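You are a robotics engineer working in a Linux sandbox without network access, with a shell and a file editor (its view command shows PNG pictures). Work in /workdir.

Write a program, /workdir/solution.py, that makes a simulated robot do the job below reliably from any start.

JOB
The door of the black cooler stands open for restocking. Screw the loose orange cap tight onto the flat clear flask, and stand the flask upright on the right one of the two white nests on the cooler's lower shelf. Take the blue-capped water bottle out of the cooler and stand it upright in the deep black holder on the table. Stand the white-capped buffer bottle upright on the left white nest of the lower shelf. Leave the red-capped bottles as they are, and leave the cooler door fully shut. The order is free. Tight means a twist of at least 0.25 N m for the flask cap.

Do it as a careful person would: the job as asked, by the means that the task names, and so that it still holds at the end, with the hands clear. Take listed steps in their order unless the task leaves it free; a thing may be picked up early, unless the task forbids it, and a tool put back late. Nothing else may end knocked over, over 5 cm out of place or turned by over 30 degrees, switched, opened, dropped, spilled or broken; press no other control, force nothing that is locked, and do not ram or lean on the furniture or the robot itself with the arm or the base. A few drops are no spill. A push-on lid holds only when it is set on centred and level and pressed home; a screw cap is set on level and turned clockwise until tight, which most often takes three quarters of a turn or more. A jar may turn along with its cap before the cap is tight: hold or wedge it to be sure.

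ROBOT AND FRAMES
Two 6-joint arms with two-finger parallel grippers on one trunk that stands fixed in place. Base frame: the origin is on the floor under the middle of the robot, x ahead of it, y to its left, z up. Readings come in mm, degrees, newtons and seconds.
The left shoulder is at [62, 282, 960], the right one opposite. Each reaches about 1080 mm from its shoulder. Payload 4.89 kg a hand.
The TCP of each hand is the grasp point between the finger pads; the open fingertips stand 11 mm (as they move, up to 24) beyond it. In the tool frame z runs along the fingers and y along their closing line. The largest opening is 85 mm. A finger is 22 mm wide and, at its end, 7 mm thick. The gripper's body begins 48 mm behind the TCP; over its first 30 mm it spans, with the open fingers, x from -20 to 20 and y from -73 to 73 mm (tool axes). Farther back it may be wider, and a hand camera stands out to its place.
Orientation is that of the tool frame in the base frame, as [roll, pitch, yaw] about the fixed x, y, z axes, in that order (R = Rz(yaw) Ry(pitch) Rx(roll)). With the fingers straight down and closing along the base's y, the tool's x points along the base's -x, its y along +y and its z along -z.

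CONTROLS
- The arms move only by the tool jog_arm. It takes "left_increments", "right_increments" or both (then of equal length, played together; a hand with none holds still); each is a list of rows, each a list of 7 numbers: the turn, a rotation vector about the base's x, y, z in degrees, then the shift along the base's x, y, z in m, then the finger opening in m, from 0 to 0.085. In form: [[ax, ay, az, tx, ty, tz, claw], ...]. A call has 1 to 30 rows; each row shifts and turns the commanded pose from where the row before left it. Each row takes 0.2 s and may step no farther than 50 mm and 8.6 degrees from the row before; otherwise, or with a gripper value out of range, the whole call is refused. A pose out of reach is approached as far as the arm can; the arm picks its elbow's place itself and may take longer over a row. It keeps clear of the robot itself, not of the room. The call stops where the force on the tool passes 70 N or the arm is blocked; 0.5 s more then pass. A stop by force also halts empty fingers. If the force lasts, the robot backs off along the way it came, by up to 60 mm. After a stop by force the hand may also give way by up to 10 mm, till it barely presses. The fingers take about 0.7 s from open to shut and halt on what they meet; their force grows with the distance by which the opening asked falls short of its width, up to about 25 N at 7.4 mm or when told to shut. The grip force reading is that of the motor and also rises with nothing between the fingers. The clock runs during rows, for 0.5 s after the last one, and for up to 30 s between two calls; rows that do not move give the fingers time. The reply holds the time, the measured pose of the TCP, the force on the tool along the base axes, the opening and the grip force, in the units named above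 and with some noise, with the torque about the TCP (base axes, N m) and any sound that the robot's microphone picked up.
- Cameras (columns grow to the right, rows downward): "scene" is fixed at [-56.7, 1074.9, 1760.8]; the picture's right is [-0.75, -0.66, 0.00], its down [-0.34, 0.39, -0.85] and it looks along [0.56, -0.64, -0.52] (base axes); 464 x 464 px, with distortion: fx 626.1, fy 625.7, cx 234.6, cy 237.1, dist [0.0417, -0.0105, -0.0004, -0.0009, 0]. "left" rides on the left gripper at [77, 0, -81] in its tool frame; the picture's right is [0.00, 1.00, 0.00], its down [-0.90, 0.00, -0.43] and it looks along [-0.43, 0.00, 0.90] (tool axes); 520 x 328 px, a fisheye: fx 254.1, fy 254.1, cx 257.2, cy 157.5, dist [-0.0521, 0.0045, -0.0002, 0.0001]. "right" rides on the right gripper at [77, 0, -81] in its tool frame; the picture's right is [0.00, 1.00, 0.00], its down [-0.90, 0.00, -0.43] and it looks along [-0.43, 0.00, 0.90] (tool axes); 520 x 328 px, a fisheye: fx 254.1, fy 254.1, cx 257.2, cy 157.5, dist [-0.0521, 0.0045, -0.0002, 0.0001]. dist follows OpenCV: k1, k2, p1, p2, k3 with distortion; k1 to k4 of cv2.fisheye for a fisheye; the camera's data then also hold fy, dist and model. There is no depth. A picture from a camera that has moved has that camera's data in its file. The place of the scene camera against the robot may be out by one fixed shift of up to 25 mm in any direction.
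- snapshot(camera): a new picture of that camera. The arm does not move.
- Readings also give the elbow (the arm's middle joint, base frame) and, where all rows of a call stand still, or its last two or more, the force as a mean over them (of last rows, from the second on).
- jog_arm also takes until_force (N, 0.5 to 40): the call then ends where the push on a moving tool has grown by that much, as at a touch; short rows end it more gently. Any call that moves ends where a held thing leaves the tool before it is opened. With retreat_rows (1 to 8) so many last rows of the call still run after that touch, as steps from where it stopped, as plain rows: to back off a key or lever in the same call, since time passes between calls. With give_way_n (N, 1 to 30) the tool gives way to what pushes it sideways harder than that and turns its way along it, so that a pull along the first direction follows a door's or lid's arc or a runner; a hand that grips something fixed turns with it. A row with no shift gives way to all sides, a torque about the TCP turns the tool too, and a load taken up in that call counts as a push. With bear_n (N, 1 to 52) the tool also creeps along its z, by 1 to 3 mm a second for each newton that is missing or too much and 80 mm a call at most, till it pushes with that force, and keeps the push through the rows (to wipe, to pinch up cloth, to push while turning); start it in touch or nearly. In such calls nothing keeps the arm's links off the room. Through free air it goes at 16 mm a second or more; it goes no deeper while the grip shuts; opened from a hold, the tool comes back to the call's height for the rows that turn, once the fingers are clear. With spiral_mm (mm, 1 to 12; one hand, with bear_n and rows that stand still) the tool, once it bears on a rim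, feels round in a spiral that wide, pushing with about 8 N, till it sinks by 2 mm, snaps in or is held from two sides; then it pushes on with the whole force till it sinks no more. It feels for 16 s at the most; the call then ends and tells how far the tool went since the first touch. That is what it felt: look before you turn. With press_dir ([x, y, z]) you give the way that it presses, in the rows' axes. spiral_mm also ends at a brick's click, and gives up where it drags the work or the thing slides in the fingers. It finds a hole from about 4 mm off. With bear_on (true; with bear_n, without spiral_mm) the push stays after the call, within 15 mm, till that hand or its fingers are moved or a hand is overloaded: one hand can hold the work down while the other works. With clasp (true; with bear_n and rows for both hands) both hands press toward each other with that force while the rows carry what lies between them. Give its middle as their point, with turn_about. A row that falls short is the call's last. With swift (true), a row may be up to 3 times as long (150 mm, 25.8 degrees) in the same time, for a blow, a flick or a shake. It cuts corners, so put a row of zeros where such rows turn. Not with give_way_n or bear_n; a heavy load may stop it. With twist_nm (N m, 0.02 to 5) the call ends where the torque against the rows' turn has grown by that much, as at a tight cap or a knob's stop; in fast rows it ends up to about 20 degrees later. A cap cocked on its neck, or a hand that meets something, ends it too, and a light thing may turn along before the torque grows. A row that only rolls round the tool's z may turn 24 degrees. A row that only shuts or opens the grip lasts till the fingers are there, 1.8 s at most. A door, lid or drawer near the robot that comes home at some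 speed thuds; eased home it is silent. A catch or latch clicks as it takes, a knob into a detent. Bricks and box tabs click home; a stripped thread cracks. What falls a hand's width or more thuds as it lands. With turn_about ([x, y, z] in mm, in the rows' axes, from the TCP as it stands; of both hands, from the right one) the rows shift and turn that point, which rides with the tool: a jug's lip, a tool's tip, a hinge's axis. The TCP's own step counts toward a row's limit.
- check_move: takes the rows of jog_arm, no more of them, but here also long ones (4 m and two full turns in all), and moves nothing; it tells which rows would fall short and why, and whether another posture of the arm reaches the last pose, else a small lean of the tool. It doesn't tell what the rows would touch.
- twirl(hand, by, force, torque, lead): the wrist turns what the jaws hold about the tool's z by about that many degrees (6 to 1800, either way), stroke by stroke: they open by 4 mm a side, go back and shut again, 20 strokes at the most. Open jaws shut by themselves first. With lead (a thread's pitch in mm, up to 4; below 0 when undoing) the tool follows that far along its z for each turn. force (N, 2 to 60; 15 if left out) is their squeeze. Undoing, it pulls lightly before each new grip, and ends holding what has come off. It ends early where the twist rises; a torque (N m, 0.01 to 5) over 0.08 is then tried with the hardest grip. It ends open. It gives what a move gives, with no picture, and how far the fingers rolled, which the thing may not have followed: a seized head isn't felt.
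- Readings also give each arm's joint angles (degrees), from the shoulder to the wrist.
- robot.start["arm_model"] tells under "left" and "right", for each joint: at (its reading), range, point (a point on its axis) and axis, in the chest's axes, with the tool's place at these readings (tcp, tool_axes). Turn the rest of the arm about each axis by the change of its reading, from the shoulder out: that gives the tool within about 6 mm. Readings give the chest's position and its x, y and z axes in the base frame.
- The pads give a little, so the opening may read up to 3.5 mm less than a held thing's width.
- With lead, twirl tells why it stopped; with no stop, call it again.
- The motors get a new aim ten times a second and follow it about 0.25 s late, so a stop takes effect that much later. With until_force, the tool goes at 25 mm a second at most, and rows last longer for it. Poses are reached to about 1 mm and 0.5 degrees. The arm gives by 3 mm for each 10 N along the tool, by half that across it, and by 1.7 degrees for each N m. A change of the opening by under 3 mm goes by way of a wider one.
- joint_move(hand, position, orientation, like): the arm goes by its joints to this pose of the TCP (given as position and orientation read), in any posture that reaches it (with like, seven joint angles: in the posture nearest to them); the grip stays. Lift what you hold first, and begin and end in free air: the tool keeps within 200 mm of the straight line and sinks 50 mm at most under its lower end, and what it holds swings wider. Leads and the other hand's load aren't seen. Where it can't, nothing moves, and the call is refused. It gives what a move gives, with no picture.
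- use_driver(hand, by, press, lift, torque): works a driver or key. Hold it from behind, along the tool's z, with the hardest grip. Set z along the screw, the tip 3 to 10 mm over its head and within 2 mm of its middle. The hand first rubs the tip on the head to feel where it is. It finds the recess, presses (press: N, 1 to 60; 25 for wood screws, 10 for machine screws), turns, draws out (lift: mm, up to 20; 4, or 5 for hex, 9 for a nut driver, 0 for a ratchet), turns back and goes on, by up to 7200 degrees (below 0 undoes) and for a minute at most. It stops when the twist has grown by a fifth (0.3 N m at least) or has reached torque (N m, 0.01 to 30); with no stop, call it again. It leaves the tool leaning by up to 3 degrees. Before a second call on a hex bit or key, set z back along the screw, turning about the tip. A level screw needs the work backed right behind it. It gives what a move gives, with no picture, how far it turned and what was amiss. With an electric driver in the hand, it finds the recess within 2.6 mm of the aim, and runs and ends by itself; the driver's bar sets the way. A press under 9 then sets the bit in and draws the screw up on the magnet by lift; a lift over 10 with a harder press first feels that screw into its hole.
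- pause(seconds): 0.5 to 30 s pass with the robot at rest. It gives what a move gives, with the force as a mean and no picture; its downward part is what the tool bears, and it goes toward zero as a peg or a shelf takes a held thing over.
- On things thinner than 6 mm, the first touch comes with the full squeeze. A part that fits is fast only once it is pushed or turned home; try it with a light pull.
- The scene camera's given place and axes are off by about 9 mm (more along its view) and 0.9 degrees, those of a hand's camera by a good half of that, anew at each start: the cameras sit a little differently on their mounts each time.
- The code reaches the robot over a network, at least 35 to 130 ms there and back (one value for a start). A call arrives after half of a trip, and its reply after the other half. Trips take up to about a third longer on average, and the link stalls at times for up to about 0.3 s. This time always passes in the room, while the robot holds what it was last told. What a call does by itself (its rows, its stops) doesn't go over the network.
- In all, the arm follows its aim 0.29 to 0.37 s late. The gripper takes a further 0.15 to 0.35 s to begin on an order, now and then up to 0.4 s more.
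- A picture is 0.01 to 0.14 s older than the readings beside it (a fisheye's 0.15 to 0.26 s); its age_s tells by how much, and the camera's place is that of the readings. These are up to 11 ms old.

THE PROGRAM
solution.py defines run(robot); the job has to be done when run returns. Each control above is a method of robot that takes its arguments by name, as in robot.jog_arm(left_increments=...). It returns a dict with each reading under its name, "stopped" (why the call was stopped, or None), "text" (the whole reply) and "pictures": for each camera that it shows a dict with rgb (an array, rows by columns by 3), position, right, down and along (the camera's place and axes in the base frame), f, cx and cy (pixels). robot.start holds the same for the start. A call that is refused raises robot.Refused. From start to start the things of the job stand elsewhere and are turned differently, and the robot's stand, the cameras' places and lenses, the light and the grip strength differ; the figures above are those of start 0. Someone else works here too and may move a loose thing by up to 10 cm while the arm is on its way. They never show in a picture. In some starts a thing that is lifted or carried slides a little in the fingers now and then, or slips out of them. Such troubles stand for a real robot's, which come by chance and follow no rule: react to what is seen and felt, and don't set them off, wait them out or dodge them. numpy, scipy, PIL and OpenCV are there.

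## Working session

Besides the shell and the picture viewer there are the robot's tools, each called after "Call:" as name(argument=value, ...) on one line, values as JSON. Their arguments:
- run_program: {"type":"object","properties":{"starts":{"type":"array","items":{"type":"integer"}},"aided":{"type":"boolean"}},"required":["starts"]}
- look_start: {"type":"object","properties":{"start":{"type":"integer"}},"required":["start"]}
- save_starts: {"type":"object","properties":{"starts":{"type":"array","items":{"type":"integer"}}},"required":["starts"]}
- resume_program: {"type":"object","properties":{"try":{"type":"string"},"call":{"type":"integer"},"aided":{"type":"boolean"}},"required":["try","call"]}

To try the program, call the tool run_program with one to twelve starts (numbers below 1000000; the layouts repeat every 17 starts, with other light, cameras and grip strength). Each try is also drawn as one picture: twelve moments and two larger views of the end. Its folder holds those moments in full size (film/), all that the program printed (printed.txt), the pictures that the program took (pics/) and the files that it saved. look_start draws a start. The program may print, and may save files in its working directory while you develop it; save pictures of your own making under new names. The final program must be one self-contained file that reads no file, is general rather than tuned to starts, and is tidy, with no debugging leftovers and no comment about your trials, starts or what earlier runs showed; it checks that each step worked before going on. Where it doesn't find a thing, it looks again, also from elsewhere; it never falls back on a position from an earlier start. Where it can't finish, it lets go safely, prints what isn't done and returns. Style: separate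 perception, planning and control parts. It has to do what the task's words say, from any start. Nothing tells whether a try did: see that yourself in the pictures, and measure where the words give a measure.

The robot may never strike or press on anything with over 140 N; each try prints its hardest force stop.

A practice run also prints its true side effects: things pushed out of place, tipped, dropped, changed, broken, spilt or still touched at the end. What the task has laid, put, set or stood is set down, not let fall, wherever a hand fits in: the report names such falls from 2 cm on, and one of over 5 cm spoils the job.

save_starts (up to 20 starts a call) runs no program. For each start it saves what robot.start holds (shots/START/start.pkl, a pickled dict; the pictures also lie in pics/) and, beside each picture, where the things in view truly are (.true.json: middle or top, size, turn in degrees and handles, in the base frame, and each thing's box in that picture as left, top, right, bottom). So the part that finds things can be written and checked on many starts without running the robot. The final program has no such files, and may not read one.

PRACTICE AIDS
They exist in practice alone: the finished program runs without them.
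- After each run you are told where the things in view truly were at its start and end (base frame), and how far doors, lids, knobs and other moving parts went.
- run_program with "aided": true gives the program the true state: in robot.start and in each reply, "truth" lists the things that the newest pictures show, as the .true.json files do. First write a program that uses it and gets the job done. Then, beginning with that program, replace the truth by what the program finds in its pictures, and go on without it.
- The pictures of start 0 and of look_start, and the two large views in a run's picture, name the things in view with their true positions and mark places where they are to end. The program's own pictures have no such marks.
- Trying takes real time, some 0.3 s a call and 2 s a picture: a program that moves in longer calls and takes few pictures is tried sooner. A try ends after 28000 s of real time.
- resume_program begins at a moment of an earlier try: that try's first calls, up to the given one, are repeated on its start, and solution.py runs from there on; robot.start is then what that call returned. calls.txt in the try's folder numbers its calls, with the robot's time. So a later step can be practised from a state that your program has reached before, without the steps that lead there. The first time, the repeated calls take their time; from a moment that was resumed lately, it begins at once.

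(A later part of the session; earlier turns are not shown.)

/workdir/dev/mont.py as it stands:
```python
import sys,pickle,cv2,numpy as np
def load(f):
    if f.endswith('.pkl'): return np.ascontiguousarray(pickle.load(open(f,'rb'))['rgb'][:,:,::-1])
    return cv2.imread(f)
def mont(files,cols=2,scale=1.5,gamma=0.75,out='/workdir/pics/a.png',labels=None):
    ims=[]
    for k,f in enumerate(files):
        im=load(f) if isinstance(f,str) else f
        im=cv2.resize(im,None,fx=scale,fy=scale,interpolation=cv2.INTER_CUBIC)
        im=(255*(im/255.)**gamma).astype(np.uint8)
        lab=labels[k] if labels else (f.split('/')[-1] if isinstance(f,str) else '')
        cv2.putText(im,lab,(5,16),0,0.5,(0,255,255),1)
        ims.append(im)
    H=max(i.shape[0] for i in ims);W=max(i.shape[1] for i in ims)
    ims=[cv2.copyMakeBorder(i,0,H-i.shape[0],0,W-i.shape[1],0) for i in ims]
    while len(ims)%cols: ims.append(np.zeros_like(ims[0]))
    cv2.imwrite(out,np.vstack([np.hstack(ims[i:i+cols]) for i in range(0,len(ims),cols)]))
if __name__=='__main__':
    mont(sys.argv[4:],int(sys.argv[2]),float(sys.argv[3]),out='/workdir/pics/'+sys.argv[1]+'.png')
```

```bash
cd /workdir; cat src/p2_planning.py src/p3_control.py
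```

```text
# ======================================================================================
# Planning
# ======================================================================================

# The arms are mirror images. Joints are listed as read; the third reading is always 0.
JOINT_RANGE = np.array([(-170, 170), (-95, 112), (-90, 90), (2, 164), (-66, 273), (-170, 170), (-175, 175)])
ARM_BASE = np.array([60.0, 420.0, 960.0])
UPPER_ARM, FOREARM, WRIST_OFFSET, WRIST_LENGTH, TOOL_LENGTH = 425.0, 392.0, 134.0, 100.0, 242.0
FLANGE_AXES = np.array([[-1.0, 0, 0], [0, 0, -1], [0, -1, 0]])
MIRROR = {"left": np.eye(3), "right": np.diag([1.0, -1.0, 1.0])}

# Fixed obstacles as (low corner, high corner); things rest on the first two.
BENCH_BLOCKS = {
    "table": ((588, -450, 0), (1300, 1500, TABLE_Z)),
    "lower shelf": ((718, -300, 995), (1250, 190, NEST_Z)),
    "upper shelf": ((718, -300, 1306), (1250, 190, 1318)),
    "cooler left": ((698, 188, 800), (1250, 230, 1720)),
    "cooler right": ((698, -340, 800), (1250, -295, 1720)),
    "cooler base": ((698, -340, 800), (1250, 230, 890)),
    "red bottle": ((863, 108, 1000), (937, 182, 1185)),
    "incubator": ((590, 736, 800), (1300, 1500, 1800)),
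    "incubator door": ((533, 718, 835), (595, 1500, 1800)),
}
ROBOT_BLOCKS = (((-160, -560, 640), (162, 560, 800)), ((-110, -30, 800), (-50, 30, 1500)),
                ((-110, -70, 1420), (40, 70, 1530)))
DOOR_BLOCKS = (((0, -32, 820), (578, 2, 1720)), ((520, 0, 890), (552, 45, 1030)))

OPEN = 85.0
HOVER_Z = 1030.0  # a downward hand clears everything on the table
TRAVEL_Z = 1140.0  # a level hand and its load clear everything on the table
AMPLE_CLEARANCE, LEAST_CLEARANCE = 25.0, -6.0
FIRST_TURN = 168.0
HOOK_TILT = 14.0

# The hands meet behind the mast, where the cooler's door is not in the way.
MEETING = Pose((-340, 180, 1020), pointing(80, 0, 180))
LEFT_FOLDED = np.array([0, -44, 0, 114, 70, 90, 0])
LEFT_BEHIND = np.array([145, -44, 0, 114, 70, 90, 0])
RIGHT_FOLDED = np.array([-10, -48, 0, 108, 60, 90, -10])
RIGHT_BEHIND = np.array([138, -48, 0, 108, 60, 90, 0])
RIGHT_READY = np.array([138, 0, 0, 110, 170, 120, 0])
LEFT_HUB = Pose((500, 430, 1170), downward(0))
LEFT_TUCKED = Pose((270, 290, 1200), downward(0))

# The left wrist flips over between its downward and its level work.
FLIP_START = Pose((400, 400, 1250), downward(0))
FLIP_JOINTS = ((-30, -35, 0, 115, 40, 25, 0), (-30, -35, 0, 115, 15, -25, 0))
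FLIP_END = Pose((480, 330, 1200), pointing(0, 25))

Block = namedtuple("Block", "pose half rounding kind")
Option = namedtuple("Option", "plan penalty")


def solve_arm(hand, pose, flipped=False):
    """Joint angles for a tool pose with the elbow up; None when out of reach."""
    mirror = MIRROR[hand]
    axes = mirror @ pose.axes @ mirror
    wrist = mirror @ pose.position - TOOL_LENGTH * axes[:, 2] - ARM_BASE
    radius = np.hypot(*wrist[:2])
    if radius <= WRIST_OFFSET:
        return None
    azimuth = heading(wrist) + np.degrees(np.arcsin(WRIST_OFFSET / radius))
    axes, wrist = turn(EZ, -azimuth) @ axes, turn(EZ, -azimuth) @ wrist
    sign = -1 if flipped else 1
    bend = sign * np.degrees(np.arccos(np.clip(-axes[1, 2], -1, 1)))
    pitch = np.degrees(np.arctan2(-sign * axes[0, 2], -sign * axes[2, 2]))
    x, _, z = wrist - WRIST_LENGTH * turn(EY, pitch)[:, 0]
    cosine = (x * x + z * z - UPPER_ARM ** 2 - FOREARM ** 2) / (2 * UPPER_ARM * FOREARM)
    if abs(cosine) > 1:
        return None
    elbow = np.arccos(cosine)
    lift = np.degrees(np.arctan2(x, z) - np.arctan2(FOREARM * np.sin(elbow), UPPER_ARM + FOREARM * cosine))
    elbow = np.degrees(elbow)
    rest = (turn(EY, pitch) @ turn(EX, bend) @ FLANGE_AXES).T @ axes
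    return np.array([-azimuth, lift, 0, elbow, wrap(lift + elbow - pitch - 103.5) + 103.5, bend,
                     -heading(rest[:, 0])])


def arm_frames(hand, joints):
    """The tool pose and the points of the arm from the shoulder to the wrist."""
    swivel, pitch = turn(EZ, -joints[0]), turn(EY, joints[1] + joints[3] - joints[4])
    elbow = UPPER_ARM * turn(EY, joints[1])[:, 2]
    wrist = elbow + FOREARM * turn(EY, joints[1] + joints[3])[:, 2]
    points = np.array([-138 * EY, elbow - 138 * EY, elbow - 7 * EY, wrist - 7 * EY, wrist - WRIST_OFFSET * EY,
                       wrist - WRIST_OFFSET * EY + WRIST_LENGTH * pitch[:, 0]]) @ swivel.T + ARM_BASE
    axes = swivel @ pitch @ turn(EX, joints[5]) @ FLANGE_AXES @ turn(EZ, -joints[6])
    mirror = MIRROR[hand]
    return Pose(mirror @ (points[-1] + TOOL_LENGTH * axes[:, 2]), mirror @ axes @ mirror), points @ mirror


def joint_margin(joints):
    return min((joints - JOINT_RANGE[:, 0]).min(), (JOINT_RANGE[:, 1] - joints).min(), abs(joints[5]) - 10)


def straight_path(poses, step=45.0, swing=12.0):
    """Poses at short intervals along straight lines through the given ones."""
    path = [poses[0]]
    for start, end in zip(poses, poses[1:]):
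        rotation = rotation_between(start.axes, end.axes)
        angle = np.linalg.norm(rotation)
        count = int(np.ceil(max(start.distance(end) / step, angle / swing, 1)))
        path += [Pose(start.position + (end.position - start.position) * share,
                      turn(unit(rotation), angle * share) @ start.axes if angle > 1e-6 else start.axes)
                 for share in np.arange(1, count + 1) / count]
    return path


def joint_path(hand, joint_sets, swing=6.0):
    """Tool poses along straight lines in joint space."""
    return [arm_frames(hand, joints)[0] for start, end in zip(joint_sets, joint_sets[1:])
            for joints in np.linspace(start, end, int(np.abs(np.subtract(end, start)).max() / swing) + 2)[1:]]


def capsules(*items):
    """Rows of (x, y, z, radius) for spheres that fill (start, end, radius, count) capsules."""
    return np.vstack([np.column_stack([np.linspace(start, end, count), np.full(count, radius)])
                      for start, end, radius, count in items])


def block_between(frame, low, high, kind, rounding=0.0):
    return Block(frame @ Pose(np.add(low, high) / 2), np.subtract(high, low) / 2, rounding, kind)


def block_distance(block, spheres):
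    excess = np.abs(block.pose.inward(spheres[:, :3])) - block.half
    flat = excess[:, :2] + block.rounding
    level = np.linalg.norm(np.maximum(flat, 0), axis=1) + np.minimum(flat.max(1), 0) - block.rounding
    apart = np.hypot(np.maximum(level, 0), np.maximum(excess[:, 2], 0))
    return apart + np.minimum(np.maximum(level, excess[:, 2]), 0) - spheres[:, 3]


class Planner:
    """Chooses among ways to do a step by the room that the arm has on each."""

    def __init__(self, scene):
        self.scene = scene

    # ---- clearance ----

    def _blocks(self, besides, with_door):
        scene, origin = self.scene, Pose((0, 0, 0))
        blocks = [block_between(scene.bench, *corners, "support" if index < 2 else "wall")
                  for index, corners in enumerate(BENCH_BLOCKS.values())]
        blocks += [block_between(origin, *corners, "wall") for corners in ROBOT_BLOCKS]
        if with_door:
            blocks += [block_between(scene.door(scene.door_angle), *c, "wall") for c in DOOR_BLOCKS]
        for thing in scene.things:
            if thing.pose is not None and thing not in besides:
                blocks += [block_between(thing.pose, (-length / 2, -width / 2, 0), (length / 2, width / 2, height),
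                                         "support" if thing is scene.holder else "wall", rounding)
                           for length, width, height, rounding in thing.blocks]
        return blocks

    def clearance(self, poses, flipped=False, opening=OPEN, load=None, besides=(), hand="left"):
        """The least room along a path, in mm; very low when a pose is out of reach."""
        tip, finger = fingertip_reach(opening), opening / 2 + 5
        gripper = capsules(((0, -50, -64), (0, 50, -64), 23, 6), ((45, 0, -115), (80, 0, -90), 24, 3),
                           *[((0, side * (finger + 6), -32), (0, side * 52, -50), 15, 2) for side in (-1, 1)])
        tips = capsules(*[((0, side * finger, tip - 9), (0, side * (finger + 4), -20), 11, 3) for side in (-1, 1)])
        carried = np.zeros((0, 4))
        if load:
            length, _, height, _ = load.thing.blocks[0]
            ends = load.in_hand.outward([(0, 0, min(length, height) / 2), (0, 0, max(height - length / 2, 8))])
            carried = capsules((*ends, length / 2, 3))
        links, fingers, loads, least = [], [], [], np.inf
        for pose in straight_path(poses):
            joints = solve_arm(hand, pose, flipped)
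            if joints is None or joint_margin(joints) < 4:
                return -1000.0
            shoulder, elbow, forearm, wrist, knuckle, flange = arm_frames(hand, joints)[1]
            inner = capsules((shoulder, elbow, 56, 8), (elbow, forearm, 60, 3), (forearm, wrist, 44, 12))
            placed = [np.column_stack([pose.outward(s[:, :3]), s[:, 3]]) for s in (gripper, tips, carried)]
            outer = np.vstack([capsules((flange - 20 * pose.axes[:, 2], pose.outward((0, 0, -105)), 41, 7)), placed[0]])
            gaps = np.linalg.norm(inner[:, None, :3] - outer[:, :3], axis=2) - inner[:, None, 3] - outer[:, 3]
            least = min(least, gaps.min() + 15, 3 * joint_margin(joints))
            links += [inner, outer, capsules((wrist, knuckle, 44, 4), (knuckle, flange, 44, 4))]
            fingers.append(placed[1])
            loads.append(placed[2])
        links, fingers, loads = map(np.vstack, (links, fingers, loads))
        everything = np.vstack([links, fingers, loads])
        for block in self._blocks(besides, with_door=hand == "left"):
            least = min(least, block_distance(block, links if block.kind == "support" else everything).min())
        return least

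    @staticmethod
    def choose(options, clearance, what):
        """The plan with the best balance of room and preference."""
        best, best_score = None, -np.inf
        for plan, penalty in sorted(options, key=lambda option: option.penalty):
            if AMPLE_CLEARANCE - penalty <= best_score:
                break
            room = clearance(plan)
            if room >= LEAST_CLEARANCE and min(room, AMPLE_CLEARANCE) - penalty > best_score:
                best, best_score = plan, min(room, AMPLE_CLEARANCE) - penalty
        if best is None:
            raise Unfinished(f"there is no clear way to {what}")
        return best

    # ---- work from above ----

    def cap_grasp(self):
        cap = self.scene.cap
        position = cap.pose.position + 26 * EZ
        options = [Option(Pose(position, downward(yaw)), abs(yaw) / 60) for yaw in range(-150, 181, 10)]
        return self.choose(options, lambda grasp: self.clearance(
            [grasp.at_height(HOVER_Z), grasp], opening=50, besides=[cap]), "pick up the cap")

    def cap_on_neck(self, yaw, lean, tilt=0.0, slide=0.0, rise=0.0):
        """A pose of the cap over the neck, dipped on its side toward the lean and slid that way."""
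        neck = self.scene.flask.pose.position + FLASK_HEIGHT * EZ
        return Pose(neck + slide * lean + rise * EZ, turn(np.cross(EZ, lean), tilt) @ turn(EZ, yaw))

    def hooking(self, load):
        """The cap's yaw and the side to dip, with the fingers closing along the oval neck."""
        flask = self.scene.flask
        grip_yaw = (Pose((0, 0, 0), downward(0)) @ load.in_hand).yaw
        options = [Option((flask.pose.yaw + quarter + grip_yaw, side * flask.pose.axes[:, 0]),
                          abs(wrap(flask.pose.yaw + quarter)) / 60) for quarter in (-90, 90) for side in (-1, 1)]

        def room(plan):
            caps = [self.cap_on_neck(*plan, rise=50), self.cap_on_neck(*plan, HOOK_TILT, 4, 12),
                    self.cap_on_neck(*plan, HOOK_TILT, 4, -6), self.cap_on_neck(*plan, rise=-12)]
            return self.clearance([cap @ load.in_hand.inverse() for cap in caps], opening=29, besides=[flask])

        return self.choose(options, room, "set the cap on the flask")

    def neck_grasp(self, sweep):
        """A grasp of the cap on the flask that leaves room for a clockwise turn."""
        flask = self.scene.flask
        position = flask.pose.position + 163 * EZ

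        def room(grasp):
            path = [grasp.turned(EZ, -angle, position) for angle in np.linspace(0, sweep, 5)]
            rolls = [solve_arm("left", pose) for pose in (path[0], path[-1])]
            if any(roll is None for roll in rolls) or rolls[0][6] < rolls[1][6] - 1:
                return -1000.0
            return self.clearance(path, opening=45, besides=[flask])

        options = [Option(Pose(position, downward(yaw)), abs(yaw - 30) / 60) for yaw in range(-60, 181, 15)]
        return self.choose(options, room, "take hold of the flask's cap")

    def hanging_path(self, low, load):
        """From a pose with the flask on the table up to the hub; the hand keeps its yaw."""
        hub = Pose(LEFT_HUB.position, low.axes)
        options = []
        for rise in (200, 160, 120, 80, 50):
            for side in (0, -70, 70):
                high = Pose(self.scene.bench.outward((660, 450 + side, 1170)), low.axes)
                options.append(Option([low, low.shifted(rise * EZ), high, hub], (200 - rise) / 30 + abs(side) / 35))
        return self.choose(options, lambda path: self.clearance(path, opening=29, load=load), "lift the flask")

    def meeting(self, load):
        """The left hand's pose with the flask's flats between the right hand's fingers."""
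        poses = [upright(MEETING.position - 62 * EZ, heading(MEETING.axes[:, 2]) + half) @ load.in_hand.inverse()
                 for half in (0, 180)]
        return min(poses, key=lambda pose: abs(solve_arm("left", pose)[6] - 70))

    def parking(self, load):
        """The path that stands the flask where a level hand can take it up again."""
        bench, flask = self.scene.bench, self.scene.flask
        options = [Option(bench @ upright((x, y, TABLE_Z), yaw + half),
                          np.hypot(x - 820, y - 440) / 25 + abs(yaw) / 10
                          + abs(wrap(yaw + half + load.in_hand.inverse().yaw - 180)) / 120)
                   for x in (740, 780, 820, 860) for y in range(340, 641, 50)
                   for yaw in (-15, 0, 15) for half in (0, 180)]

        def room(spot):
            try:
                path = self.hanging_path(spot @ load.in_hand.inverse(), load)
            except Unfinished:
                return -1000.0
            grasp = self._side_pose(flask, spot, wrap(spot.yaw, 180), 15)
            holder = min(block_distance(block, np.array([[*spot.position + 20 * EZ, 45]]))[0]
                         for block in self._blocks([], False)[1:])
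            return min(self.clearance(path, opening=29, load=load), holder,
                       self.clearance(self.reach_path(grasp), flipped=True))

        spot = self.choose(options, room, "set the flask down")
        return self.hanging_path(spot @ load.in_hand.inverse(), load)[::-1]

    # ---- work from the side ----

    def _side_pose(self, thing, pose, azimuth, pitch):
        height, short = (85, 12) if thing is self.scene.flask else (100, 2)
        return Pose(pose.position + height * EZ - short * turn(EZ, azimuth)[:, 0], pointing(azimuth, pitch))

    def _outside(self, pose):
        """A pose drawn level out of the cooler, or raised above the table, to travel from."""
        if not self.scene.in_cooler(pose.outward((0, 0, 120))):
            return pose.at_height(TRAVEL_Z)
        depth = self.scene.bench.inward(pose.position)[0] - 615
        return pose.shifted(-max(depth, 0) * unit(pose.axes[:, 2] * (1, 1, 0)))

    def reach_path(self, grasp):
        """The open hand's way to a grasp: outside, far lookout, near lookout, grasp."""
        far, near = (grasp.shifted(-distance * grasp.axes[:, 2]) for distance in (105, 55))
        return [self._outside(far), far, near, grasp]

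    def lift_path(self, grasp):
        """The loaded hand's way from a grasp: grasp, just above, outside."""
        above = grasp.shifted(30 * EZ)
        return [grasp, above, self._outside(above)]

    def route(self, start, end):
        """The level hand's way between two outside poses, round the cooler's corner."""
        sides = [self.scene.bench.inward(pose.position)[1] > 320 for pose in (start, end)]
        if sides[0] == sides[1]:
            return [start, end]
        pitch = -np.degrees(np.arcsin(end.axes[2, 2]))
        return [start, self.scene.bench @ Pose((590, 320, TRAVEL_Z), pointing(0, pitch)), end]

    def _visit_room(self, grasp, load, besides):
        return min(self.clearance(self.reach_path(grasp), flipped=True, besides=besides),
                   self.clearance(self.lift_path(grasp), True, load.thing.grip_width, load, besides))

    def side_grasp(self, thing):
        flask = thing is self.scene.flask
        usual = wrap(thing.pose.yaw, 180) if flask else -10 * self.scene.in_cooler(thing.pose.position)
        options = [Option(self._side_pose(thing, thing.pose, usual + swing, 15 if flask else 10),
                          abs(swing) / (1 if flask else 6))
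                   for swing in (range(-12, 13, 4) if flask else range(-40, 56, 5))]
        return self.choose(options, lambda grasp: self._visit_room(
            grasp, Load(thing, grasp.inverse() @ thing.pose), [thing]), f"pick up the {thing.name}")

    def placing(self, load, seat):
        """The hand's pose that stands its load upright on a seat."""
        grip = load.in_hand.inverse()
        grip_azimuth = heading(grip.axes[:, 2])
        usual = -12 * self.scene.in_cooler(seat.position)
        shifts = [(0, 0)] + [(-8, -5), (-14, -8)] * (load.thing is self.scene.flask)
        options = [Option(upright(seat.outward((x, y, 0)), usual + swing - grip_azimuth) @ grip,
                          abs(swing) / 6 - x)
                   for x, y in shifts for swing in range(-24, 37, 3)]
        return self.choose(options, lambda pose: self._visit_room(pose, load, []),
                           f"set the {load.thing.name} down")

    def holder_lookouts(self, hand, load):
        """Poses from which the holder shows beside the held bottle, best first."""
        holder, pitch = self.scene.holder.pose.position, -np.degrees(np.arcsin(hand.axes[2, 2]))
        poses = [Pose(holder + turn(EZ, azimuth) @ (-ahead, aside, 150), pointing(azimuth, pitch))
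                 for aside in (-240, -200, 220) for ahead in (150, 190) for azimuth in (-10, 0, -20)]
        return [pose for pose in poses if self.clearance(
            self.route(hand, pose.at_height(TRAVEL_Z)) + [pose], True, 72, load) > 10]

    # ---- the door ----

    def door_push(self, radius, angle):
        """The right hand's pose with its shut fingertips on the outside of the door."""
        axes = self.scene.bench.axes @ pointing(10 + 0.3 * angle, 20, 180)
        return Pose(self.scene.door(angle).outward((radius, 2, 1270)) - 24 * axes[:, 2], axes)

    def door_radius(self, start):
        """How far from the hinge to push."""
        def room(radius):
            arc = [self.door_push(radius, angle) for angle in np.linspace(start, 2, 12)]
            return self.clearance(arc, opening=0, hand="right")

        return self.choose([Option(radius, (548 - radius) / 2) for radius in (548, 500, 450)],
                           room, "push the door shut")


# ======================================================================================
# Control
# ======================================================================================

class Blocked(Unfinished):
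    """The arm met something or fell short of its aim."""


class Dropped(Unfinished):
    """The held thing left the fingers."""


class Link:
    """The connection to the robot, with its latest readings."""

    def __init__(self, robot):
        self.robot, self.reply = robot, robot.start

    def call(self, control, **arguments):
        try:
            self.reply = getattr(self.robot, control)(**arguments)
        except self.robot.Refused as refusal:
            raise Blocked(f"{control} was refused: {refusal}") from refusal
        return self.reply


class Arm:
    """One arm; every move is checked for its arrival and for its load."""

    def __init__(self, link, hand):
        self.link, self.hand = link, hand
        self.mount = Mount()
        self.asked_opening = min(self.opening, OPEN)
        self.load = None

    def _reading(self, name):
        return np.array(self.link.reply[f"{self.hand}_{name}"], float)

    @property
    def pose(self):
        axes = Rotation.from_euler("xyz", self._reading("orientation"), degrees=True).as_matrix()
        return Pose(self._reading("position"), axes)

    @property
    def joints(self):
        return self._reading("joint angles")

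    @property
    def opening(self):
        return float(self._reading("width"))

    @property
    def twist(self):
        """The torque that resists a clockwise turn, in N m."""
        return self._reading("ft_torque")[2]

    def _jog(self, rows, **guards):
        """Plays rows of (rotation, shift); tells whether a guard ended them."""
        increments = [[*map(float, rotation), *map(float, np.divide(shift, 1000)), self.asked_opening / 1000]
                      for rotation, shift in rows]
        stopped = self.link.call("jog_arm", **{f"{self.hand}_increments": increments}, **guards)["stopped"] or ""
        if self.load and ("left the tool" in stopped or self.opening < 8):
            thing, self.load = self.load.thing, None
            raise Dropped(f"the {thing.name} slipped out of the fingers")
        if stopped and not (guards and "asked" in stopped):
            raise Blocked(f"the {self.hand} arm was stopped ({stopped})")
        return bool(stopped)

    def _follow(self, poses, step, swing, settle, **guards):
        path = straight_path([self.pose, *poses], step, swing)
        rows = [(rotation_between(a.axes, b.axes), b.position - a.position) for a, b in zip(path, path[1:])]
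        rows += [STILL] * settle
        return any(self._jog(rows[start:start + 30], **guards) for start in range(0, len(rows), 30))

    def move(self, *poses, step=40.0, swing=8.0):
        """Goes along straight lines through the poses."""
        self._follow(poses, step, swing, settle=2)
        turn_left = np.linalg.norm(rotation_between(self.pose.axes, poses[-1].axes))
        if self.pose.distance(poses[-1]) > 6 or turn_left > 4:
            raise Blocked(f"the {self.hand} arm fell short of its aim")

    def swing(self, *targets):
        """Goes along straight lines in joint space through poses or joint angles."""
        flipped = self.joints[5] < 0
        joint_sets = [solve_arm(self.hand, t, flipped) if isinstance(t, Pose) else t for t in targets]
        if any(joints is None for joints in joint_sets):
            raise Blocked(f"a pose is out of the {self.hand} arm's reach")
        self.move(*joint_path(self.hand, [self.joints, *joint_sets]), step=49.0, swing=8.5)

    def repose(self, joints):
        """Goes to joint angles in any posture."""
        pose = arm_frames(self.hand, joints)[0]
        orientation = Rotation.from_matrix(pose.axes).as_euler("xyz", degrees=True)
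        self.link.call("joint_move", hand=self.hand, position=pose.position.tolist(),
                       orientation=orientation.tolist(), like=[float(angle) for angle in joints])
        if np.abs(self.joints - joints).max() > 6:
            raise Blocked(f"the {self.hand} arm did not take the posture asked")

    def touch(self, *poses, force, step=3.0):
        """Creeps through the poses; tells whether it met something."""
        return self._follow(poses, step, 3.0, settle=0, until_force=force)

    def screw(self, angle, rate, **guards):
        """Turns clockwise about the vertical; tells whether a guard ended the turn."""
        rows = [(-rate * EZ, np.zeros(3))] * round(angle / rate)
        return self._jog(rows + [STILL] * 2, **guards)

    def grip(self, opening):
        """Opens or shuts the fingers and returns the width between them."""
        if opening > 0:
            self.load = None
        self.asked_opening = opening
        self._jog([STILL])
        self._jog([STILL])
        return self.opening

    def view(self, picture):
        return View(picture, self.pose, self.opening, self.mount, self.load)

    def look(self):
        return self.view(self.link.call("snapshot", camera=self.hand)["pictures"][self.hand])


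STILL = (np.zeros(3), np.zeros(3))
```

```bash
cd /workdir; sed -n 150,185p src/p1_perception.py; cat dev/lib0.py dev/ex11.py
```

```text
                  ((19, gap - 2, gap + 22, tip - 42), (20, 0, 62, -72))]
        solids = [self.hand.outward([(sign * x, side * y, z) for x, inner, outer, z in block
                                     for sign in (-1, 1) for y in (inner, outer)])
                  for side in (-1, 1) for block in blocks]
        if self.load:
            pose = self.hand @ self.load.in_hand
            solids += [pose.outward(part.vertices) for part in self.load.thing.shape]
        return self.lens_area & ~self._covered(solids)

    def _covered(self, solids):
        mask = np.zeros(self.rgb.shape[:2], np.uint8)
        for corners in solids:
            if self.camera.inward(corners)[:, 2].min() > 0:
                cv2.fillConvexPoly(mask, cv2.convexHull(self.project(corners).astype(np.int32)), 1)
        return cv2.dilate(mask, np.ones((5, 5), np.uint8)).astype(bool)

    def behind(self, solids):
        """The same view without the parts that some convex solids cover."""
        view = copy(self)
        view.free_area = self.free_area & ~self._covered(solids)
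        return view

    def cells(self, pixels, in_hand=False):
        """Rows and columns of pixels, and which of them can be seen."""
        height, width = self.rgb.shape[:2]
        rows = np.clip(np.rint(pixels[..., 1]), 0, height - 1).astype(int)
        columns = np.clip(np.rint(pixels[..., 0]), 0, width - 1).astype(int)
        return rows, columns, (self.lens_area if in_hand else self.free_area)[rows, columns]

    def trace(self, shape, pose):
        """A shape's outline in the base frame, with its pixels, inward normals and channels."""
        edges = outline(shape, pose.inward(self.camera.position))
        points = pose.outward(edges.points)
        pixels = self.project(points)
        run = unit(self.project(pose.outward(edges.points + 0.1 * edges.tangents)) - pixels)
        return points, pixels, np.column_stack([-run[:, 1], run[:, 0]]), edges.channels
import numpy as np, pickle, time, os
from scipy.spatial.transform import Rotation as Rot
np.set_printoptions(precision=1,suppress=True,linewidth=200)
def Rz(a): return Rot.from_euler('z',a,degrees=True).as_matrix()
def Ry(a): return Rot.from_euler('y',a,degrees=True).as_matrix()
def Rx(a): return Rot.from_euler('x',a,degrees=True).as_matrix()
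def tool(az,pitch,roll=0):
    """z along azimuth az, pitched down by pitch; roll 0: camera above, 180: camera below"""
    return Rz(az)@Ry(pitch)@np.array([[0,0,1.],[0,-1,0],[1,0,0]])@Rz(roll)
def ik(p,R,flip=False,side=1):
    p=np.array(p,float);R=np.array(R)
    if side<0:
        M=np.diag([1,-1,1.]);p=M@p;R=M@R@M
    w=p-242*R[:,2]-np.array([60,420,960.])
    d=np.hypot(w[0],w[1])
    if d<134: return None
    az=np.degrees(np.arctan2(w[1],w[0])+np.arcsin(134/d))
    Rl=Rz(-az)@R;wl=Rz(-az)@w
    z=Rl[:,2]
    q5=np.degrees(np.arccos(np.clip(-z[1],-1,1)))*(-1 if flip else 1)
    s=np.sin(np.radians(q5))
    phi=np.degrees(np.arctan2(-z[0]/s,-z[2]/s))
    a=Ry(phi)[:,0]
    W=wl-100*a
    c=(W[0]**2+W[2]**2-425**2-392**2)/(2*425*392)
    if abs(c)>1: return None
    q3=np.arccos(c)
    q2=np.arctan2(W[0],W[2])-np.arctan2(392*np.sin(q3),425+392*np.cos(q3))
    q2,q3=np.degrees([q2,q3])
    q4=(q2+q3-phi+76.5)%360-76.5
    R0=Ry(phi)@Rx(q5)@np.array([[-1,0,0],[0,0,-1],[0,-1,0.]])
    D=R0.T@Rl
    q6=-np.degrees(np.arctan2(D[1,0],D[0,0]))
    return np.array([-az,q2,0,q3,q4,q5,q6])
def fk(q,side=1):
    R1=Rz(-q[0]);phi=q[1]+q[3]-q[4];B=np.array([60,420,960.])
    E=Ry(q[1])[:,2]*425;W=E+Ry(q[1]+q[3])[:,2]*392
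    W2=W+np.array([0,-134,0]);C=W2+100*Ry(phi)[:,0]
    R=R1@Ry(phi)@Rx(q[5])@np.array([[-1,0,0],[0,0,-1],[0,-1,0.]])@Rz(-q[6])
    pts=np.array([B+R1@x for x in (np.array([0,-138,0]),E+[0,-138,0],E+[0,-7,0],W+[0,-7,0],W2,C)])
    p=pts[-1]+242*R[:,2]
    if side<0:
        M=np.diag([1,-1,1.]);p=M@p;R=M@R@M;pts=pts@M
    return p,R,pts
class Arm:
    def __init__(s,robot,h):
        s.r=robot;s.h=h;s.last=robot.start;s.sync();s.w=min(85,robot.start[h+'_width']);s.n=0
    def sync(s):
        s.p=np.array(s.last[s.h+'_position'],float);s.R=Rot.from_euler('xyz',s.last[s.h+'_orientation'],degrees=True).as_matrix()
    def show(s,tag=''):
        r=s.last;h=s.h
        print(tag,'t',r['t'],'p',r[h+'_position'],'o',r[h+'_orientation'],'F',r[h+'_ft_force'],'T',r[h+'_ft_torque'],'w',r[h+'_width'],r[h+'_finger_force'],'q',r.get(h+'_joint angles'),'stop',r['stopped'],list(r.get('pictures',{}) or {}))
    def jog(s,rows,**k):
        s.last=s.r.jog_arm(**{s.h+'_increments':[[float(x) for x in r] for r in rows]},**k)
        s.sync();return s.last
    def go(s,p=None,R=None,w=None,step=40,dstep=8,**k):
        p=s.p if p is None else np.array(p,float);R=s.R if R is None else R
        if w is not None: s.w=w
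        while True:
            rv=Rot.from_matrix(R@s.R.T).as_rotvec(degrees=True);d=p-s.p
            n=int(max(1,np.ceil(np.linalg.norm(d)/step),np.ceil(np.linalg.norm(rv)/dstep)))
            s.jog([[*(rv/n),*(d/n/1000),s.w/1000]]*min(n,30),**k)
            if n<=30 or s.last['stopped']: break
        return s.last
    def grip(s,w):
        s.w=w;return s.jog([[0,0,0,0,0,0,w/1000]])
    def joint(s,q):
        p,R,_=fk(q,1 if s.h=='left' else -1)
        s.last=s.r.joint_move(hand=s.h,position=[float(x) for x in p],orientation=[float(x) for x in Rot.from_matrix(R).as_euler('xyz',degrees=True)],like=[float(x) for x in q])
        s.sync();return s.last
    def snap(s,name=None,cam=None):
        r=s.r.snapshot(camera=cam or s.h)
        d=dict(r['pictures'][cam or s.h]);d['tcp']=s.p.copy();d['R']=s.R.copy();d['truth']=r.get('truth');d['w']=s.last[s.h+'_width']
        if name: pickle.dump(d,open(name+'.pkl','wb'))
        return d
def T(r,name):
    for t in r.get('truth') or []:
        if t['name']==name: return t
def tr(r,*names):
    for n in names:
        t=T(r,n);print('   ',n,t and {k:v for k,v in t.items() if k not in('name','size','box')})
def extra(r):
    std=('t:','left_','right_','chest','left joints','right joints')
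    print('   TEXT',[l for l in r['text'].split('\n') if not l.startswith(std)])
def down(yaw): return Rz(yaw)@tool(0,90,180)
def follow(s,poses,step=40,dstep=8,**k):
    rows=[];p,R=s.p,s.R
    for p2,R2 in poses:
        p2=np.array(p2,float)
        rv=Rot.from_matrix(R2@R.T).as_rotvec(degrees=True);d=p2-p
        n=int(max(1,np.ceil(np.linalg.norm(d)/step),np.ceil(np.linalg.norm(rv)/dstep)))
        rows+=[[*(rv/n),*(d/n/1000),s.w/1000]]*n;p,R=p2,R2
    for i in range(0,len(rows),30):
        s.jog(rows[i:i+30],**k)
        if s.last['stopped']: break
Arm.follow=follow
def viaq(s,qs,**k):
    q=np.array(s.last[s.h+'_joint angles']);sd=1 if s.h=='left' else -1;P=[]
    for q2 in qs:
        q2=np.array(q2,float);n=int(np.abs(q2-q).max()/6)+1
        P+=[fk(x,sd)[:2] for x in np.linspace(q,q2,n+1)[1:]];q=q2
    s.follow(P,step=49,dstep=8.5,**k)
Arm.viaq=viaq
def fine(s,p,R,tol=0.25,n=4):
    for i in range(n):
        s.last=s.r.pause(seconds=.5);s.sync()
        e=np.array(p)-s.p;a=Rot.from_matrix(R@s.R.T).as_rotvec(degrees=True)
        print('   fine',np.round(e,2).tolist(),np.round(a,2).tolist())
        if np.linalg.norm(e[:2])<tol: break
        s.go(p,R)
Arm.fine=fine
def look(s,name=None):
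    s.last=s.r.pause(seconds=.5);s.sync();return s.snap(name)
Arm.look=look
SEEN={}
def note(a,tag=''):
    r=a.last;out=[]
    for t in r.get('truth') or []:
        n=t['name']
        if n in('cooler door','bottle cap','deep plate holder','medium bottle'): continue
        c=np.array(t.get('centre') or t.get('top'));rel=a.R.T@(c-a.p)
        if n in SEEN and np.abs(c-SEEN[n][0]).max()>2:
            if np.linalg.norm(rel)<110 and a.w==0: 
                if np.abs(rel-SEEN[n][1]).max()>2.5 or abs(t.get('tilt',0)-SEEN[n][2])>1: out.append(f'{n[:9]} rel {np.round(SEEN[n][1])}->{np.round(rel)} tilt {t.get("tilt")}')
            else: out.append(f'MOVED {n} {SEEN[n][0]}->{c} yaw {t["yaw"]} tilt {t.get("tilt")}')
        if a.h=='left': SEEN[n]=(c,rel,t.get('tilt',0))
    st=r['stopped']
    if st and 'as much as was asked' in st: st=None
    if 'out of reach' in r['text']: st='SHORT '+r['text'][r['text'].index('out of reach'):][:150]
    if out or st or tag: print(tag,'t',r['t'],a.h[0],np.round(a.p),'w',r[a.h+'_width'],r[a.h+'_finger_force'],*out,st or '')
_jog=Arm.jog
def jog(s,rows,**k):
    if len(rows)<29 and not k: rows=list(rows)+[[0,0,0,0,0,0,rows[-1][6]]]*2
    _jog(s,rows,**k);note(s);return s.last
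Arm.jog=jog
def go(s,p=None,R=None,w=None,**k):
    if w is not None: s.w=w
    s.follow([(s.p if p is None else p,s.R if R is None else R)],**k)
Arm.go=go
def C(d,n): return np.array(T(d,n).get('centre') or T(d,n).get('top'))
class Lost(Exception): pass
def run(robot):
    L=Arm(robot,'left');Rr=Arm(robot,'right')
    try: job(robot,L,Rr)
    except Lost:
        extra(L.last);L.look('lost');note(L,'lost');print({k:v[0] for k,v in SEEN.items()})
def job(robot,L,Rr):
    S=robot.start;note(L)
    def held(tag):
        note(L,tag)
        if L.last['left_width']<15: raise Lost()
    L.go((520,130,1250),tool(-20,62,180));d=L.snap('n0');N=C(d,'lower left cooler nest');off=N-[800,0,1015]
    L.go(off+(620,-20,1230),tool(-10,70,180));L.snap('n1');L.go(off+(560,200,1230),tool(-10,80,180))
    L.go(off+(640,480,1150),down(0));L.snap('s0');L.go(off+(760,520,1090),down(-80));L.snap('s1');L.go(off+(790,480,1080),down(0));L.snap('s2');L.go(off+(770,460,1090),down(90));d=L.snap('s3');note(L)
    c=C(d,'flask cap')
    for k in range(3):
        f=SEEN['culture flask'][0];yaw=np.degrees(np.arctan2(*(f-c)[1::-1]))
        L.viaq([ik((c[0],c[1],1030),down(yaw))]);L.go((c[0],c[1],900),w=50);d=L.snap('cap');c2=C(d,'flask cap')
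        if np.abs(c2-c).max()<=1: break
        L.go((c[0],c[1],1030));c=c2
    L.go((c[0],c[1],826),step=15)
    L.grip(0);held('capgrip')
    for z in (850,900,1020): L.go((c[0],c[1],z));held('')
    for k in range(4):
        f=SEEN['culture flask'][0];L.go((f[0],f[1],1020));d=L.snap();F=T(d,'culture flask');f=C(d,'culture flask');yaw=(F['yaw']+90+165)%180-165
        R=down(yaw);L.viaq([ik((f[0],f[1],1010),R)]);d=L.snap('above');held('')
        if np.abs(C(d,'culture flask')-f).max()>1: continue
        cb=L.R.T@(C(d,'flask cap')-L.p)+[0,0,8.5];s=R[:,1];top=np.array([f[0],f[1],956.])
        def pose(a,ds,dz):
            Rt=Rot.from_rotvec(np.cross([0,0,1],s)*a,degrees=True).as_matrix()@R
            return top+ds*s+[0,0,dz]-Rt@cb,Rt
        L.follow([pose(14,4,12)]);L.snap('tilted');L.follow([pose(14,4,-6)],step=2,until_force=2)
        dz=L.p[2]-pose(14,4,0)[0][2]
        L.follow([pose(14,4,dz+1),pose(14,-3.5,dz+1),pose(10,-3.5,dz-1.5),pose(0,-3,dz-1),pose(0,0,dz-2)],step=1.5,dstep=3)
        L.follow([pose(0,0,-20)],step=2,until_force=3);e=L.p[2]-pose(0,0,0)[0][2];held(f'hook {dz:.1f} {e:.1f}')
        if e<-8: break
        L.go(L.p+[0,0,30])
    L.grip(45);L.viaq([ik((f[0],f[1],965),down(30))]);L.snap('seated');L.grip(0)
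    L.jog([[0,0,-12,0,0,0,0]]*16,bear_n=8,twist_nm=0.2);held('turned')
    y0=(T(L.last,'culture flask')['yaw']+150)%180-150
    L.grip(45);L.viaq([ik((f[0],f[1],962),down(y0))]);L.snap('regrasp');L.grip(0);held('regrasp')
    L.go(L.p+[0,0,30]);held('')
    M=np.array([-340,180,1020.]);H=tool(80,0,180)
    Rr.go((300,-450,1230));Rr.viaq([[-10,-48,0,108,60,90,-10],[138,-48,0,108,60,90,0],[138,0,0,110,170,120,0]])
    Rr.w=75;Rr.viaq([ik(M-90*H[:,2],H,0,-1)])
    z=1117
    L.go((f[0],f[1],1160));held('');L.viaq([ik((650,430,1170),down(0))]);held('');L.snap('carried')
    for p,R in [((500,430,1170),down(0)),((270,290,1200),down(0))]: L.go(p,R);held('')
    L.viaq([[0,-44,0,114,70,90,0],[145,-44,0,114,70,90,0]]);held('')
    L.viaq([ik((M[0],M[1]+60,z+15),down(-100))]);L.go((M[0],M[1],z),down(-100));held('meet');L.snap('meet');Rr.snap('r1')
    Rr.go(M-6*H[:,2],H,step=20);Rr.grip(0);note(Rr,'rgrip');out=[]
    for i in range(30):
        L.jog([[0,0,-4,0,0,0,0]]*2+[[0]*7]*2,twist_nm=0.6);out.append(L.last['left_ft_torque'][2])
        if out[-1]>0.36 or L.last['stopped']: break
    r=robot.pause(seconds=1);print('tight',out,r['left_ft_torque'],r['right_ft_torque'],r['left_joint angles'][6],L.last['stopped'])
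    L.grip(45);L.go((M[0],M[1],z),down(-100));L.grip(0);held('');Rr.grip(75);Rr.go(M-90*H[:,2],H);Rr.viaq([[138,0,0,110,170,120,0]])
    L.go((M[0],M[1]+60,z+15));L.viaq([[145,-44,0,114,70,90,0],[0,-44,0,114,70,90,0]]);held('')
    for p,R in [((270,290,1200),down(0)),((500,430,1170),down(0)),((f[0],f[1],1170),down(0)),((f[0],f[1],985),down(0))]: L.go(p,R);held('')
    L.snap('back');L.go((f[0],f[1],945),step=3,until_force=3);held('fdown');L.grip(85);L.go((f[0],f[1],1100));d=L.snap('fset');tr(d,'culture flask','flask cap')
    Rr.viaq([[138,-48,0,108,60,90,0]])
    L.go((400,400,1250),down(0))
    for q in ([-30,-35,0,115,40,25,0],[-30,-35,0,115,15,-25,0],ik((480,330,1200),tool(0,25),1)):
        L.joint(q)
    def carry(name,R,h,dest,R2,via1,via2,lift,drop):
        fl='flask' in name;sh=np.array([1,1,0])*(12 if fl else 2)
        for k in range(3):
            b=SEEN[name][0];foot=b[2]-(78 if fl else 88);g=np.array([b[0],b[1],foot+h])-sh*R[:,2]
            back=g-110*R[:,2]
            if k==0: L.follow(via1+[(back+[0,0,min(lift,130)],R)]);L.snap(name[:3]+'high')
            L.go(back,R);d=L.snap(name[:3]);note(L)
            if np.abs(C(d,name)-b).max()<=1: break
        L.go(g,R,step=20);L.snap(name[:3]+'open');L.grip(0);held('grip '+name)
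        for i,(p,Rm) in enumerate([(g+[0,0,25],R),(g+[0,0,lift],R)]+via2):
            L.go(p,Rm,step=30);held('')
        d=L.snap(name[:3]+'mid');D=C(d,dest) if T(d,dest) else SEEN[dest][0];D=D+[0,0,h]-sh*R2[:,2]
        L.go(D+[0,0,drop]-(170 if 'nest' in dest else 0)*R2[:,2]*[1,1,0],R2,step=30);held('');L.go(D+[0,0,drop],R2,step=30);held('')
        d=L.snap(name[:3]+'held');note(L)
        if T(d,dest): D=C(d,dest)+[0,0,h]-sh*R2[:,2];L.go(D+[0,0,drop],R2)
        L.go(D+[0,0,25]);L.go(D-[0,0,15],step=3,until_force=3);held('down');L.grip(85);L.go(L.p-(170 if 'nest' in dest else 70)*R2[:,2]*[1,1,0],step=25);d=L.snap(name[:3]+'set');tr(d,name,dest)
        if 'nest' not in dest: L.go(L.p+[0,0,200])
    R=tool(-10,10);R0=tool(0,10)
    carry('culture flask',tool(0,15),85,'lower right cooler nest',tool(-15,15),[],[(off+[600,380,1130],tool(0,15)),(off+[570,100,1140],tool(-15,15))],220,30)
    L.go(off+[600,40,1130],R)
    carry('sterile water bottle',R,100,'deep plate holder seat',R0,[],[(off+[600,40,1140],R),(off+[570,150,1140],R),(off+[570,350,1140],R0)],25,90)
    carry('buffer bottle',tool(3,10),100,'lower left cooler nest',R,[],[(off+[570,450,1140],R0),(off+[570,150,1140],R)],220,30)
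    L.follow([(off+[560,100,1150],R),(off+[560,400,1150],R0),(off+[680,570,1130],R0)])
    def push(ang):
        u=np.array([-np.sin(np.radians(ang)),np.cos(np.radians(ang)),0]);n=np.array([-u[1],u[0],0])
        R=tool(10+ang*.3,20,180);return np.array([666,-341,1270])+off+548*u+2*n-24*R[:,2],R
    q=ik(*push(71),0,-1)
    Rr.w=0;Rr.viaq([[q[0],-48,0,108,60,90,0],q]);Rr.snap('door0')
    for a in ([70,68,66,63,60],[55,50,45,40,35],[30,25,20,15,10,8],[7,6,5]):
        Rr.follow([push(x) for x in a],step=15);print(a[-1],Rr.p-push(a[-1])[0],Rr.last['right_ft_force'],T(Rr.last,'cooler door') and T(Rr.last,'cooler door')['now'])
    Rr.follow([push(x) for x in (3,1,-1,-2)],step=3,until_force=12);print(Rr.p-push(0)[0],Rr.last['right_ft_force'],T(Rr.last,'cooler door') and T(Rr.last,'cooler door')['now']);extra(Rr.last)
    Rr.go(Rr.p-[100,0,0]);Rr.snap('shut')
```

```bash
cd /workdir/dev; cat pv.py t6.py; cat ../summ.py; python3 t6.py 3 5 6 7 8
```

```text
import sys,pickle,time,glob,os
exec(open('/workdir/src/p0_head.py').read()+open('/workdir/src/p1_perception.py').read())
np.set_printoptions(precision=1,suppress=True,linewidth=220)
from mont import mont
def loadv(f,mount):
    d=pickle.load(open(f,'rb'));v=View(d,Pose(d['tcp'],d['R']),d['w'],mount);v.truth={t['name']:t for t in d['truth'] or []};v.name=os.path.basename(f)[:-4];return v
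def tpose(v,n):
    t=v.truth.get(n)
    if not t: return None
    if 'top' in t: return upright(np.array(t['top'])-[0,0,6*('holder' in n)],t['yaw']+90)
    return upright((*t['centre'][:2],t['foot_top_z'][0]),t['yaw'])
def draw(v,items,s=2,mask=False):
    im=cv2.resize(np.ascontiguousarray(v.rgb[:,:,::-1]).astype(np.uint8),None,fx=s,fy=s,interpolation=cv2.INTER_CUBIC)
    im=(255*(im/255.)**.75).astype(np.uint8)
    if mask:
        c,_=cv2.findContours(cv2.resize(v.free_area.astype(np.uint8),None,fx=s,fy=s,interpolation=0),cv2.RETR_LIST,cv2.CHAIN_APPROX_NONE);cv2.drawContours(im,c,-1,(255,0,255),1)
    for sh,p in items:
        if p is None: continue
        P,uv,n,ch=v.trace(sh,p)
        for a,b in zip(uv,n):
            a=(a+.5)*s-.5;cv2.line(im,tuple(int(x*16) for x in a),tuple(int(x*16) for x in a+b*3),(0,255,0),1,cv2.LINE_AA,4)
    return im
from pv import *
import pv
_s=pv.search;Q=[]
def srch(*a,**k):
    r=_s(*a,**k);Q.append(round(r.quality,2));return r
pv.search=srch
for st in map(int,sys.argv[1:]):
    m=Mount();V={os.path.basename(f)[:-4]:loadv(f,m) for f in glob.glob(f'../runs/016_start{st}/*.pkl')}
    S=[V[k] for k in ('s0','s1','s2','s3')];N=[V['n0'],V['n1']];sc=Scene();t0=time.time()
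    NM={sc.cap:'flask cap',sc.flask:'culture flask',sc.water:'sterile water bottle',sc.buffer:'buffer bottle',sc.holder:'deep plate holder seat'}
    def err(t,v):
        p=tpose(v,NM[t])
        return '?' if p is None or t.pose is None else ' '.join(f'{x:.1f}' for x in (t.pose.position-p.position)[:2])+(f' z{t.pose.position[2]-p.position[2]:.0f}' if abs(t.pose.position[2]-p.position[2])>1.5 else '')+(f' y{wrap(t.pose.yaw-p.yaw,180):.1f}' if t.oblong else '')
    Q.clear();print(st,sc.find_bench(N[:1]),sc.calibrate(N,S),sc.find_door(N),sc.door_angle,sc.find(sc.water,N,sc._cooler_tiles()),*Q,'t',round(time.time()-t0,1),[err(t,V['n0'] if t is sc.water else V['s0']) for t in sc.things])
    out=[]
    for k,t in (('cap',sc.cap),('above',sc.flask),('seated',sc.flask),('fset',sc.flask),('culhigh',sc.flask),('cul',sc.flask),('culset',sc.flask),('stehigh',sc.water),('ste',sc.water),('steset',sc.water),('steset',sc.holder),('bufhigh',sc.buffer),('buf',sc.buffer),('buf',sc.holder),('bufset',sc.buffer)):
        if k not in V: continue
        if k=='seated': t.top=SEATED_TOP
        if k=='fset': t.top=SCREWED_TOP
        if k=='steset' and t is sc.water: t.pose=sc.holder.pose.shifted((0,0,6))
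        Q.clear();t0=time.time();ok=sc.track(t,V[k]);out.append(f'{k}:{t.name[:3]} {int(ok)} q{"/".join(map(str,Q))} e {err(t,V[k])}'+(f' t{time.time()-t0:.1f}' if time.time()-t0>.5 else ''))
    print('   ',' | '.join(o for o in out if ' 0 q' in o or 'culset' in o or 'fset' in o or 'bla' in o));out=[]
    for k,t in (('carried',sc.flask),('meet',sc.flask),('back',sc.flask),('culmid',sc.flask),('culheld',sc.flask),('stemid',sc.water),('bufmid',sc.buffer),('bufheld',sc.buffer)):
        if k not in V or NM[t] not in V[k].truth: continue
        v=V[k];p=tpose(v,NM[t]);r=measure_in_hand(v,Load(t,v.hand.inverse()@p.shifted((0,0,12))))
        if r is None: out.append(k+' None');continue
        if k in('carried','back'):
            r2=measure_hanging_yaw(v,Load(t,r@upright((0,0,0),25)));out.append('yaw '+(f'{wrap((v.hand@r2).yaw-p.yaw,180):.1f}' if r2 else 'None'))
        r=v.hand@r;out.append(f'{k} {r.position-p.position} t{r.tilt:.1f}/{v.truth[NM[t]]["tilt"]} q{quality([v],t.top,r,True):.2f}')
    print('   ',' | '.join(out))
import json,pickle,glob,numpy as np,cv2
for i in range(17):
    s=pickle.load(open(f'shots/{i}/start.pkl','rb'))
    th={}
    for c in ['scene','left','right']:
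        for t in json.load(open(f'shots/{i}/pics/000_{c}.true.json'))['things']:
            th[t['name']]=t
    print('---',i,'L',s['left_position'],s['left_orientation'],'R',s['right_position'],s['right_orientation'],'cam',s['pictures']['scene']['position'],s['pictures']['scene']['f'],s['pictures']['scene']['rgb'].shape,s['pictures']['left']['f'],s['pictures']['left']['rgb'].shape, s['pictures']['left']['model'])
    for n in sorted(th):
        t=dict(th[n]);t.pop('name');t.pop('box',0);t.pop('tilt',0);t.pop('moves',0);t.pop('axis',0)
        print('   ',n,t)
3 True True True 66.0 True 0.7 0.63 0.99 0.95 0.95 0.81 0.69 0.78 0.96 t 6.0 ['-0.5 0.1', '-0.4 -0.1 y-0.1', '-0.9 0.0', '-0.7 0.9', '0.3 0.4 y-0.1']
    fset:fla 1 q0.93/0.94 e -0.1 -0.4 y-0.3 | culset:fla 1 q0.01/0.97/0.75 e -1.4 -0.4 y-0.6 | steset:bla 0 q0.33/0.42/0.42 e 0.3 0.4 y-0.1 t3.1 | buf:bla 0 q0.0/0.24/0.34 e 0.3 0.4 y-0.1 t3.0 | bufset:buf 1 q0.0/0.84 e -1.7 -0.4
    yaw -0.1 | carried [-1.2 -0.7  2.4] t0.0/1 q0.68 | meet [-1.   1.1  2.6] t0.3/0 q0.70 | yaw -0.8 | back [ 2.3 -1.6  1.5] t0.1/2 q0.68 | culmid [-2.2  0.4  1.7] t0.0/1 q0.96 | culheld [-3.   0.5  1.7] t0.1/1 q0.94 | stemid [-2.3 -0.5  1.3] t0.4/0 q0.98 | bufmid [-0.7 -0.1  1.1] t0.2/0 q0.98 | bufheld [-1.2  0.   1.3] t0.3/0 q0.98
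5 True True True 66.0 True 0.71 0.61 0.98 0.94 0.95 0.83 0.69 0.77 0.98 t 5.5 ['0.5 -1.1', '0.3 -1.2 y-0.3', '1.1 -0.9', '0.6 -0.4', '0.4 -0.4 y-0.4']
    fset:fla 1 q0.94/0.95 e -0.1 -0.8 y-0.6 | culset:fla 1 q0.0/0.97/0.75 e -2.1 -0.1 y-0.5 | steset:bla 1 q0.51 e 0.2 0.5 y-0.2 | buf:bla 1 q0.79 e 0.2 -0.3 y-0.3
    yaw -0.9 | carried [ 0.3 -1.5  0.8] t0.1/0 q0.81 | meet [0.4 1.3 3.6] t0.4/0 q0.77 | yaw -0.4 | back [ 2.3 -0.1 -0. ] t0.2/1 q0.74 | culmid [-0.8 -0.1  0.7] t0.3/0 q0.94 | culheld [-0.7 -0.1  0. ] t0.4/0 q0.94 | stemid [-1.8 -0.7  1. ] t0.7/1 q0.97
6 True True True 66.0 True 0.69 0.51 0.99 0.87 0.91 0.75 0.67 0.7 0.98 t 5.6 ['0.1 -1.4', '-0.0 -1.5 y-0.5', '0.4 -1.5', '-0.2 -0.7', '-0.2 -1.0 y-0.2']
    fset:fla 1 q0.96/0.96 e -0.1 -1.2 y0.3 | culset:fla 1 q0.0/0.85/0.69 e -0.6 -1.3 y-0.0 | steset:bla 1 q0.54 e -0.8 -0.6 y0.0 | buf:bla 1 q0.76 e -0.7 -1.9 y0.0 | bufset:buf 1 q0.0/0.8 e -0.2 -1.8
    yaw 0.3 | carried [-1.6 -1.4  2.2] t0.1/1 q0.85 | meet [-0.5  1.6  4. ] t0.0/0 q0.79 | yaw 1.0 | back [ 0.1 -0.9  0.1] t0.2/0 q0.90 | culmid [-1.4 -0.4  0. ] t0.2/0 q0.91 | culheld [-2.9  0.2  0.1] t0.6/0 q0.91 | stemid [-2.5 -0.7  0.2] t0.7/1 q0.91 | bufmid [-0.3 -1.   0.5] t0.1/0 q0.95 | bufheld [ 0.9 -1.   0.2] t0.6/0 q0.98
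7 True True True 65.0 True 0.67 0.57 0.97 0.94 0.95 0.81 0.72 0.77 0.97 t 6.0 ['-0.6 -0.4', '-1.0 -0.3 y-1.0', '-0.2 -0.5', '0.0 0.1', '-0.9 0.5 y-0.3']
    fset:fla 1 q0.95/0.95 e -0.6 -0.2 y-1.0 | culset:fla 1 q0.0/0.98/0.74 e -3.5 0.9 y-0.3 | steset:bla 1 q0.55 e -1.3 -0.0 y0.1 | buf:bla 1 q0.48 e -3.4 1.3 y-0.6
    yaw -0.5 | carried [-1.1 -0.2  2.4] t0.0/0 q0.90 | meet [-0.4  1.8  3.5] t0.1/0 q0.89 | yaw -0.1 | back [-0.1  0.7 -0.2] t0.2/1 q0.91 | culmid [-1.   0.4 -0.3] t0.1/0 q0.94 | culheld [-2.9  0.8  0.7] t0.6/1 q0.93 | stemid [-3.1 -0.3  0.3] t0.8/0 q0.96
8 True True True 65.0 True 0.74 0.55 0.98 0.86 0.89 0.78 0.69 0.77 0.97 t 5.9 ['-0.0 -0.2', '-0.8 -0.1 y-0.5', '-1.4 -0.8', '-0.1 -0.2', '-0.3 0.7 y-0.4']
    fset:fla 1 q0.92/0.93 e -1.1 -0.1 y-0.0 | culset:fla 1 q0.0/0.96/0.67 e -2.7 0.6 y-0.7 | steset:bla 1 q0.56 e -0.3 1.0 y-0.3 | buf:bla 0 q0.07/0.19/0.19 e -0.3 1.0 y-0.3 t3.3 | bufset:buf 1 q0.03/0.81 e -3.2 -0.2
    yaw -0.8 | carried [-1.   2.1  2.7] t0.2/2 q0.77 | meet [2.  0.8 3.9] t0.4/2 q0.77 | yaw -0.7 | back [1.8 0.1 0.1] t0.6/1 q0.74 | culmid [-2.   0.5  0.7] t0.4/0 q0.89 | culheld [-1.3  0.2 -0.3] t0.2/0 q0.94 | stemid [-1.2 -0.5  0.8] t0.4/0 q0.96 | bufmid [ 1.5 -0.6  0.5] t0.4/0 q0.96 | bufheld [ 1.  -0.8  0.5] t0.3/0 q0.98
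```

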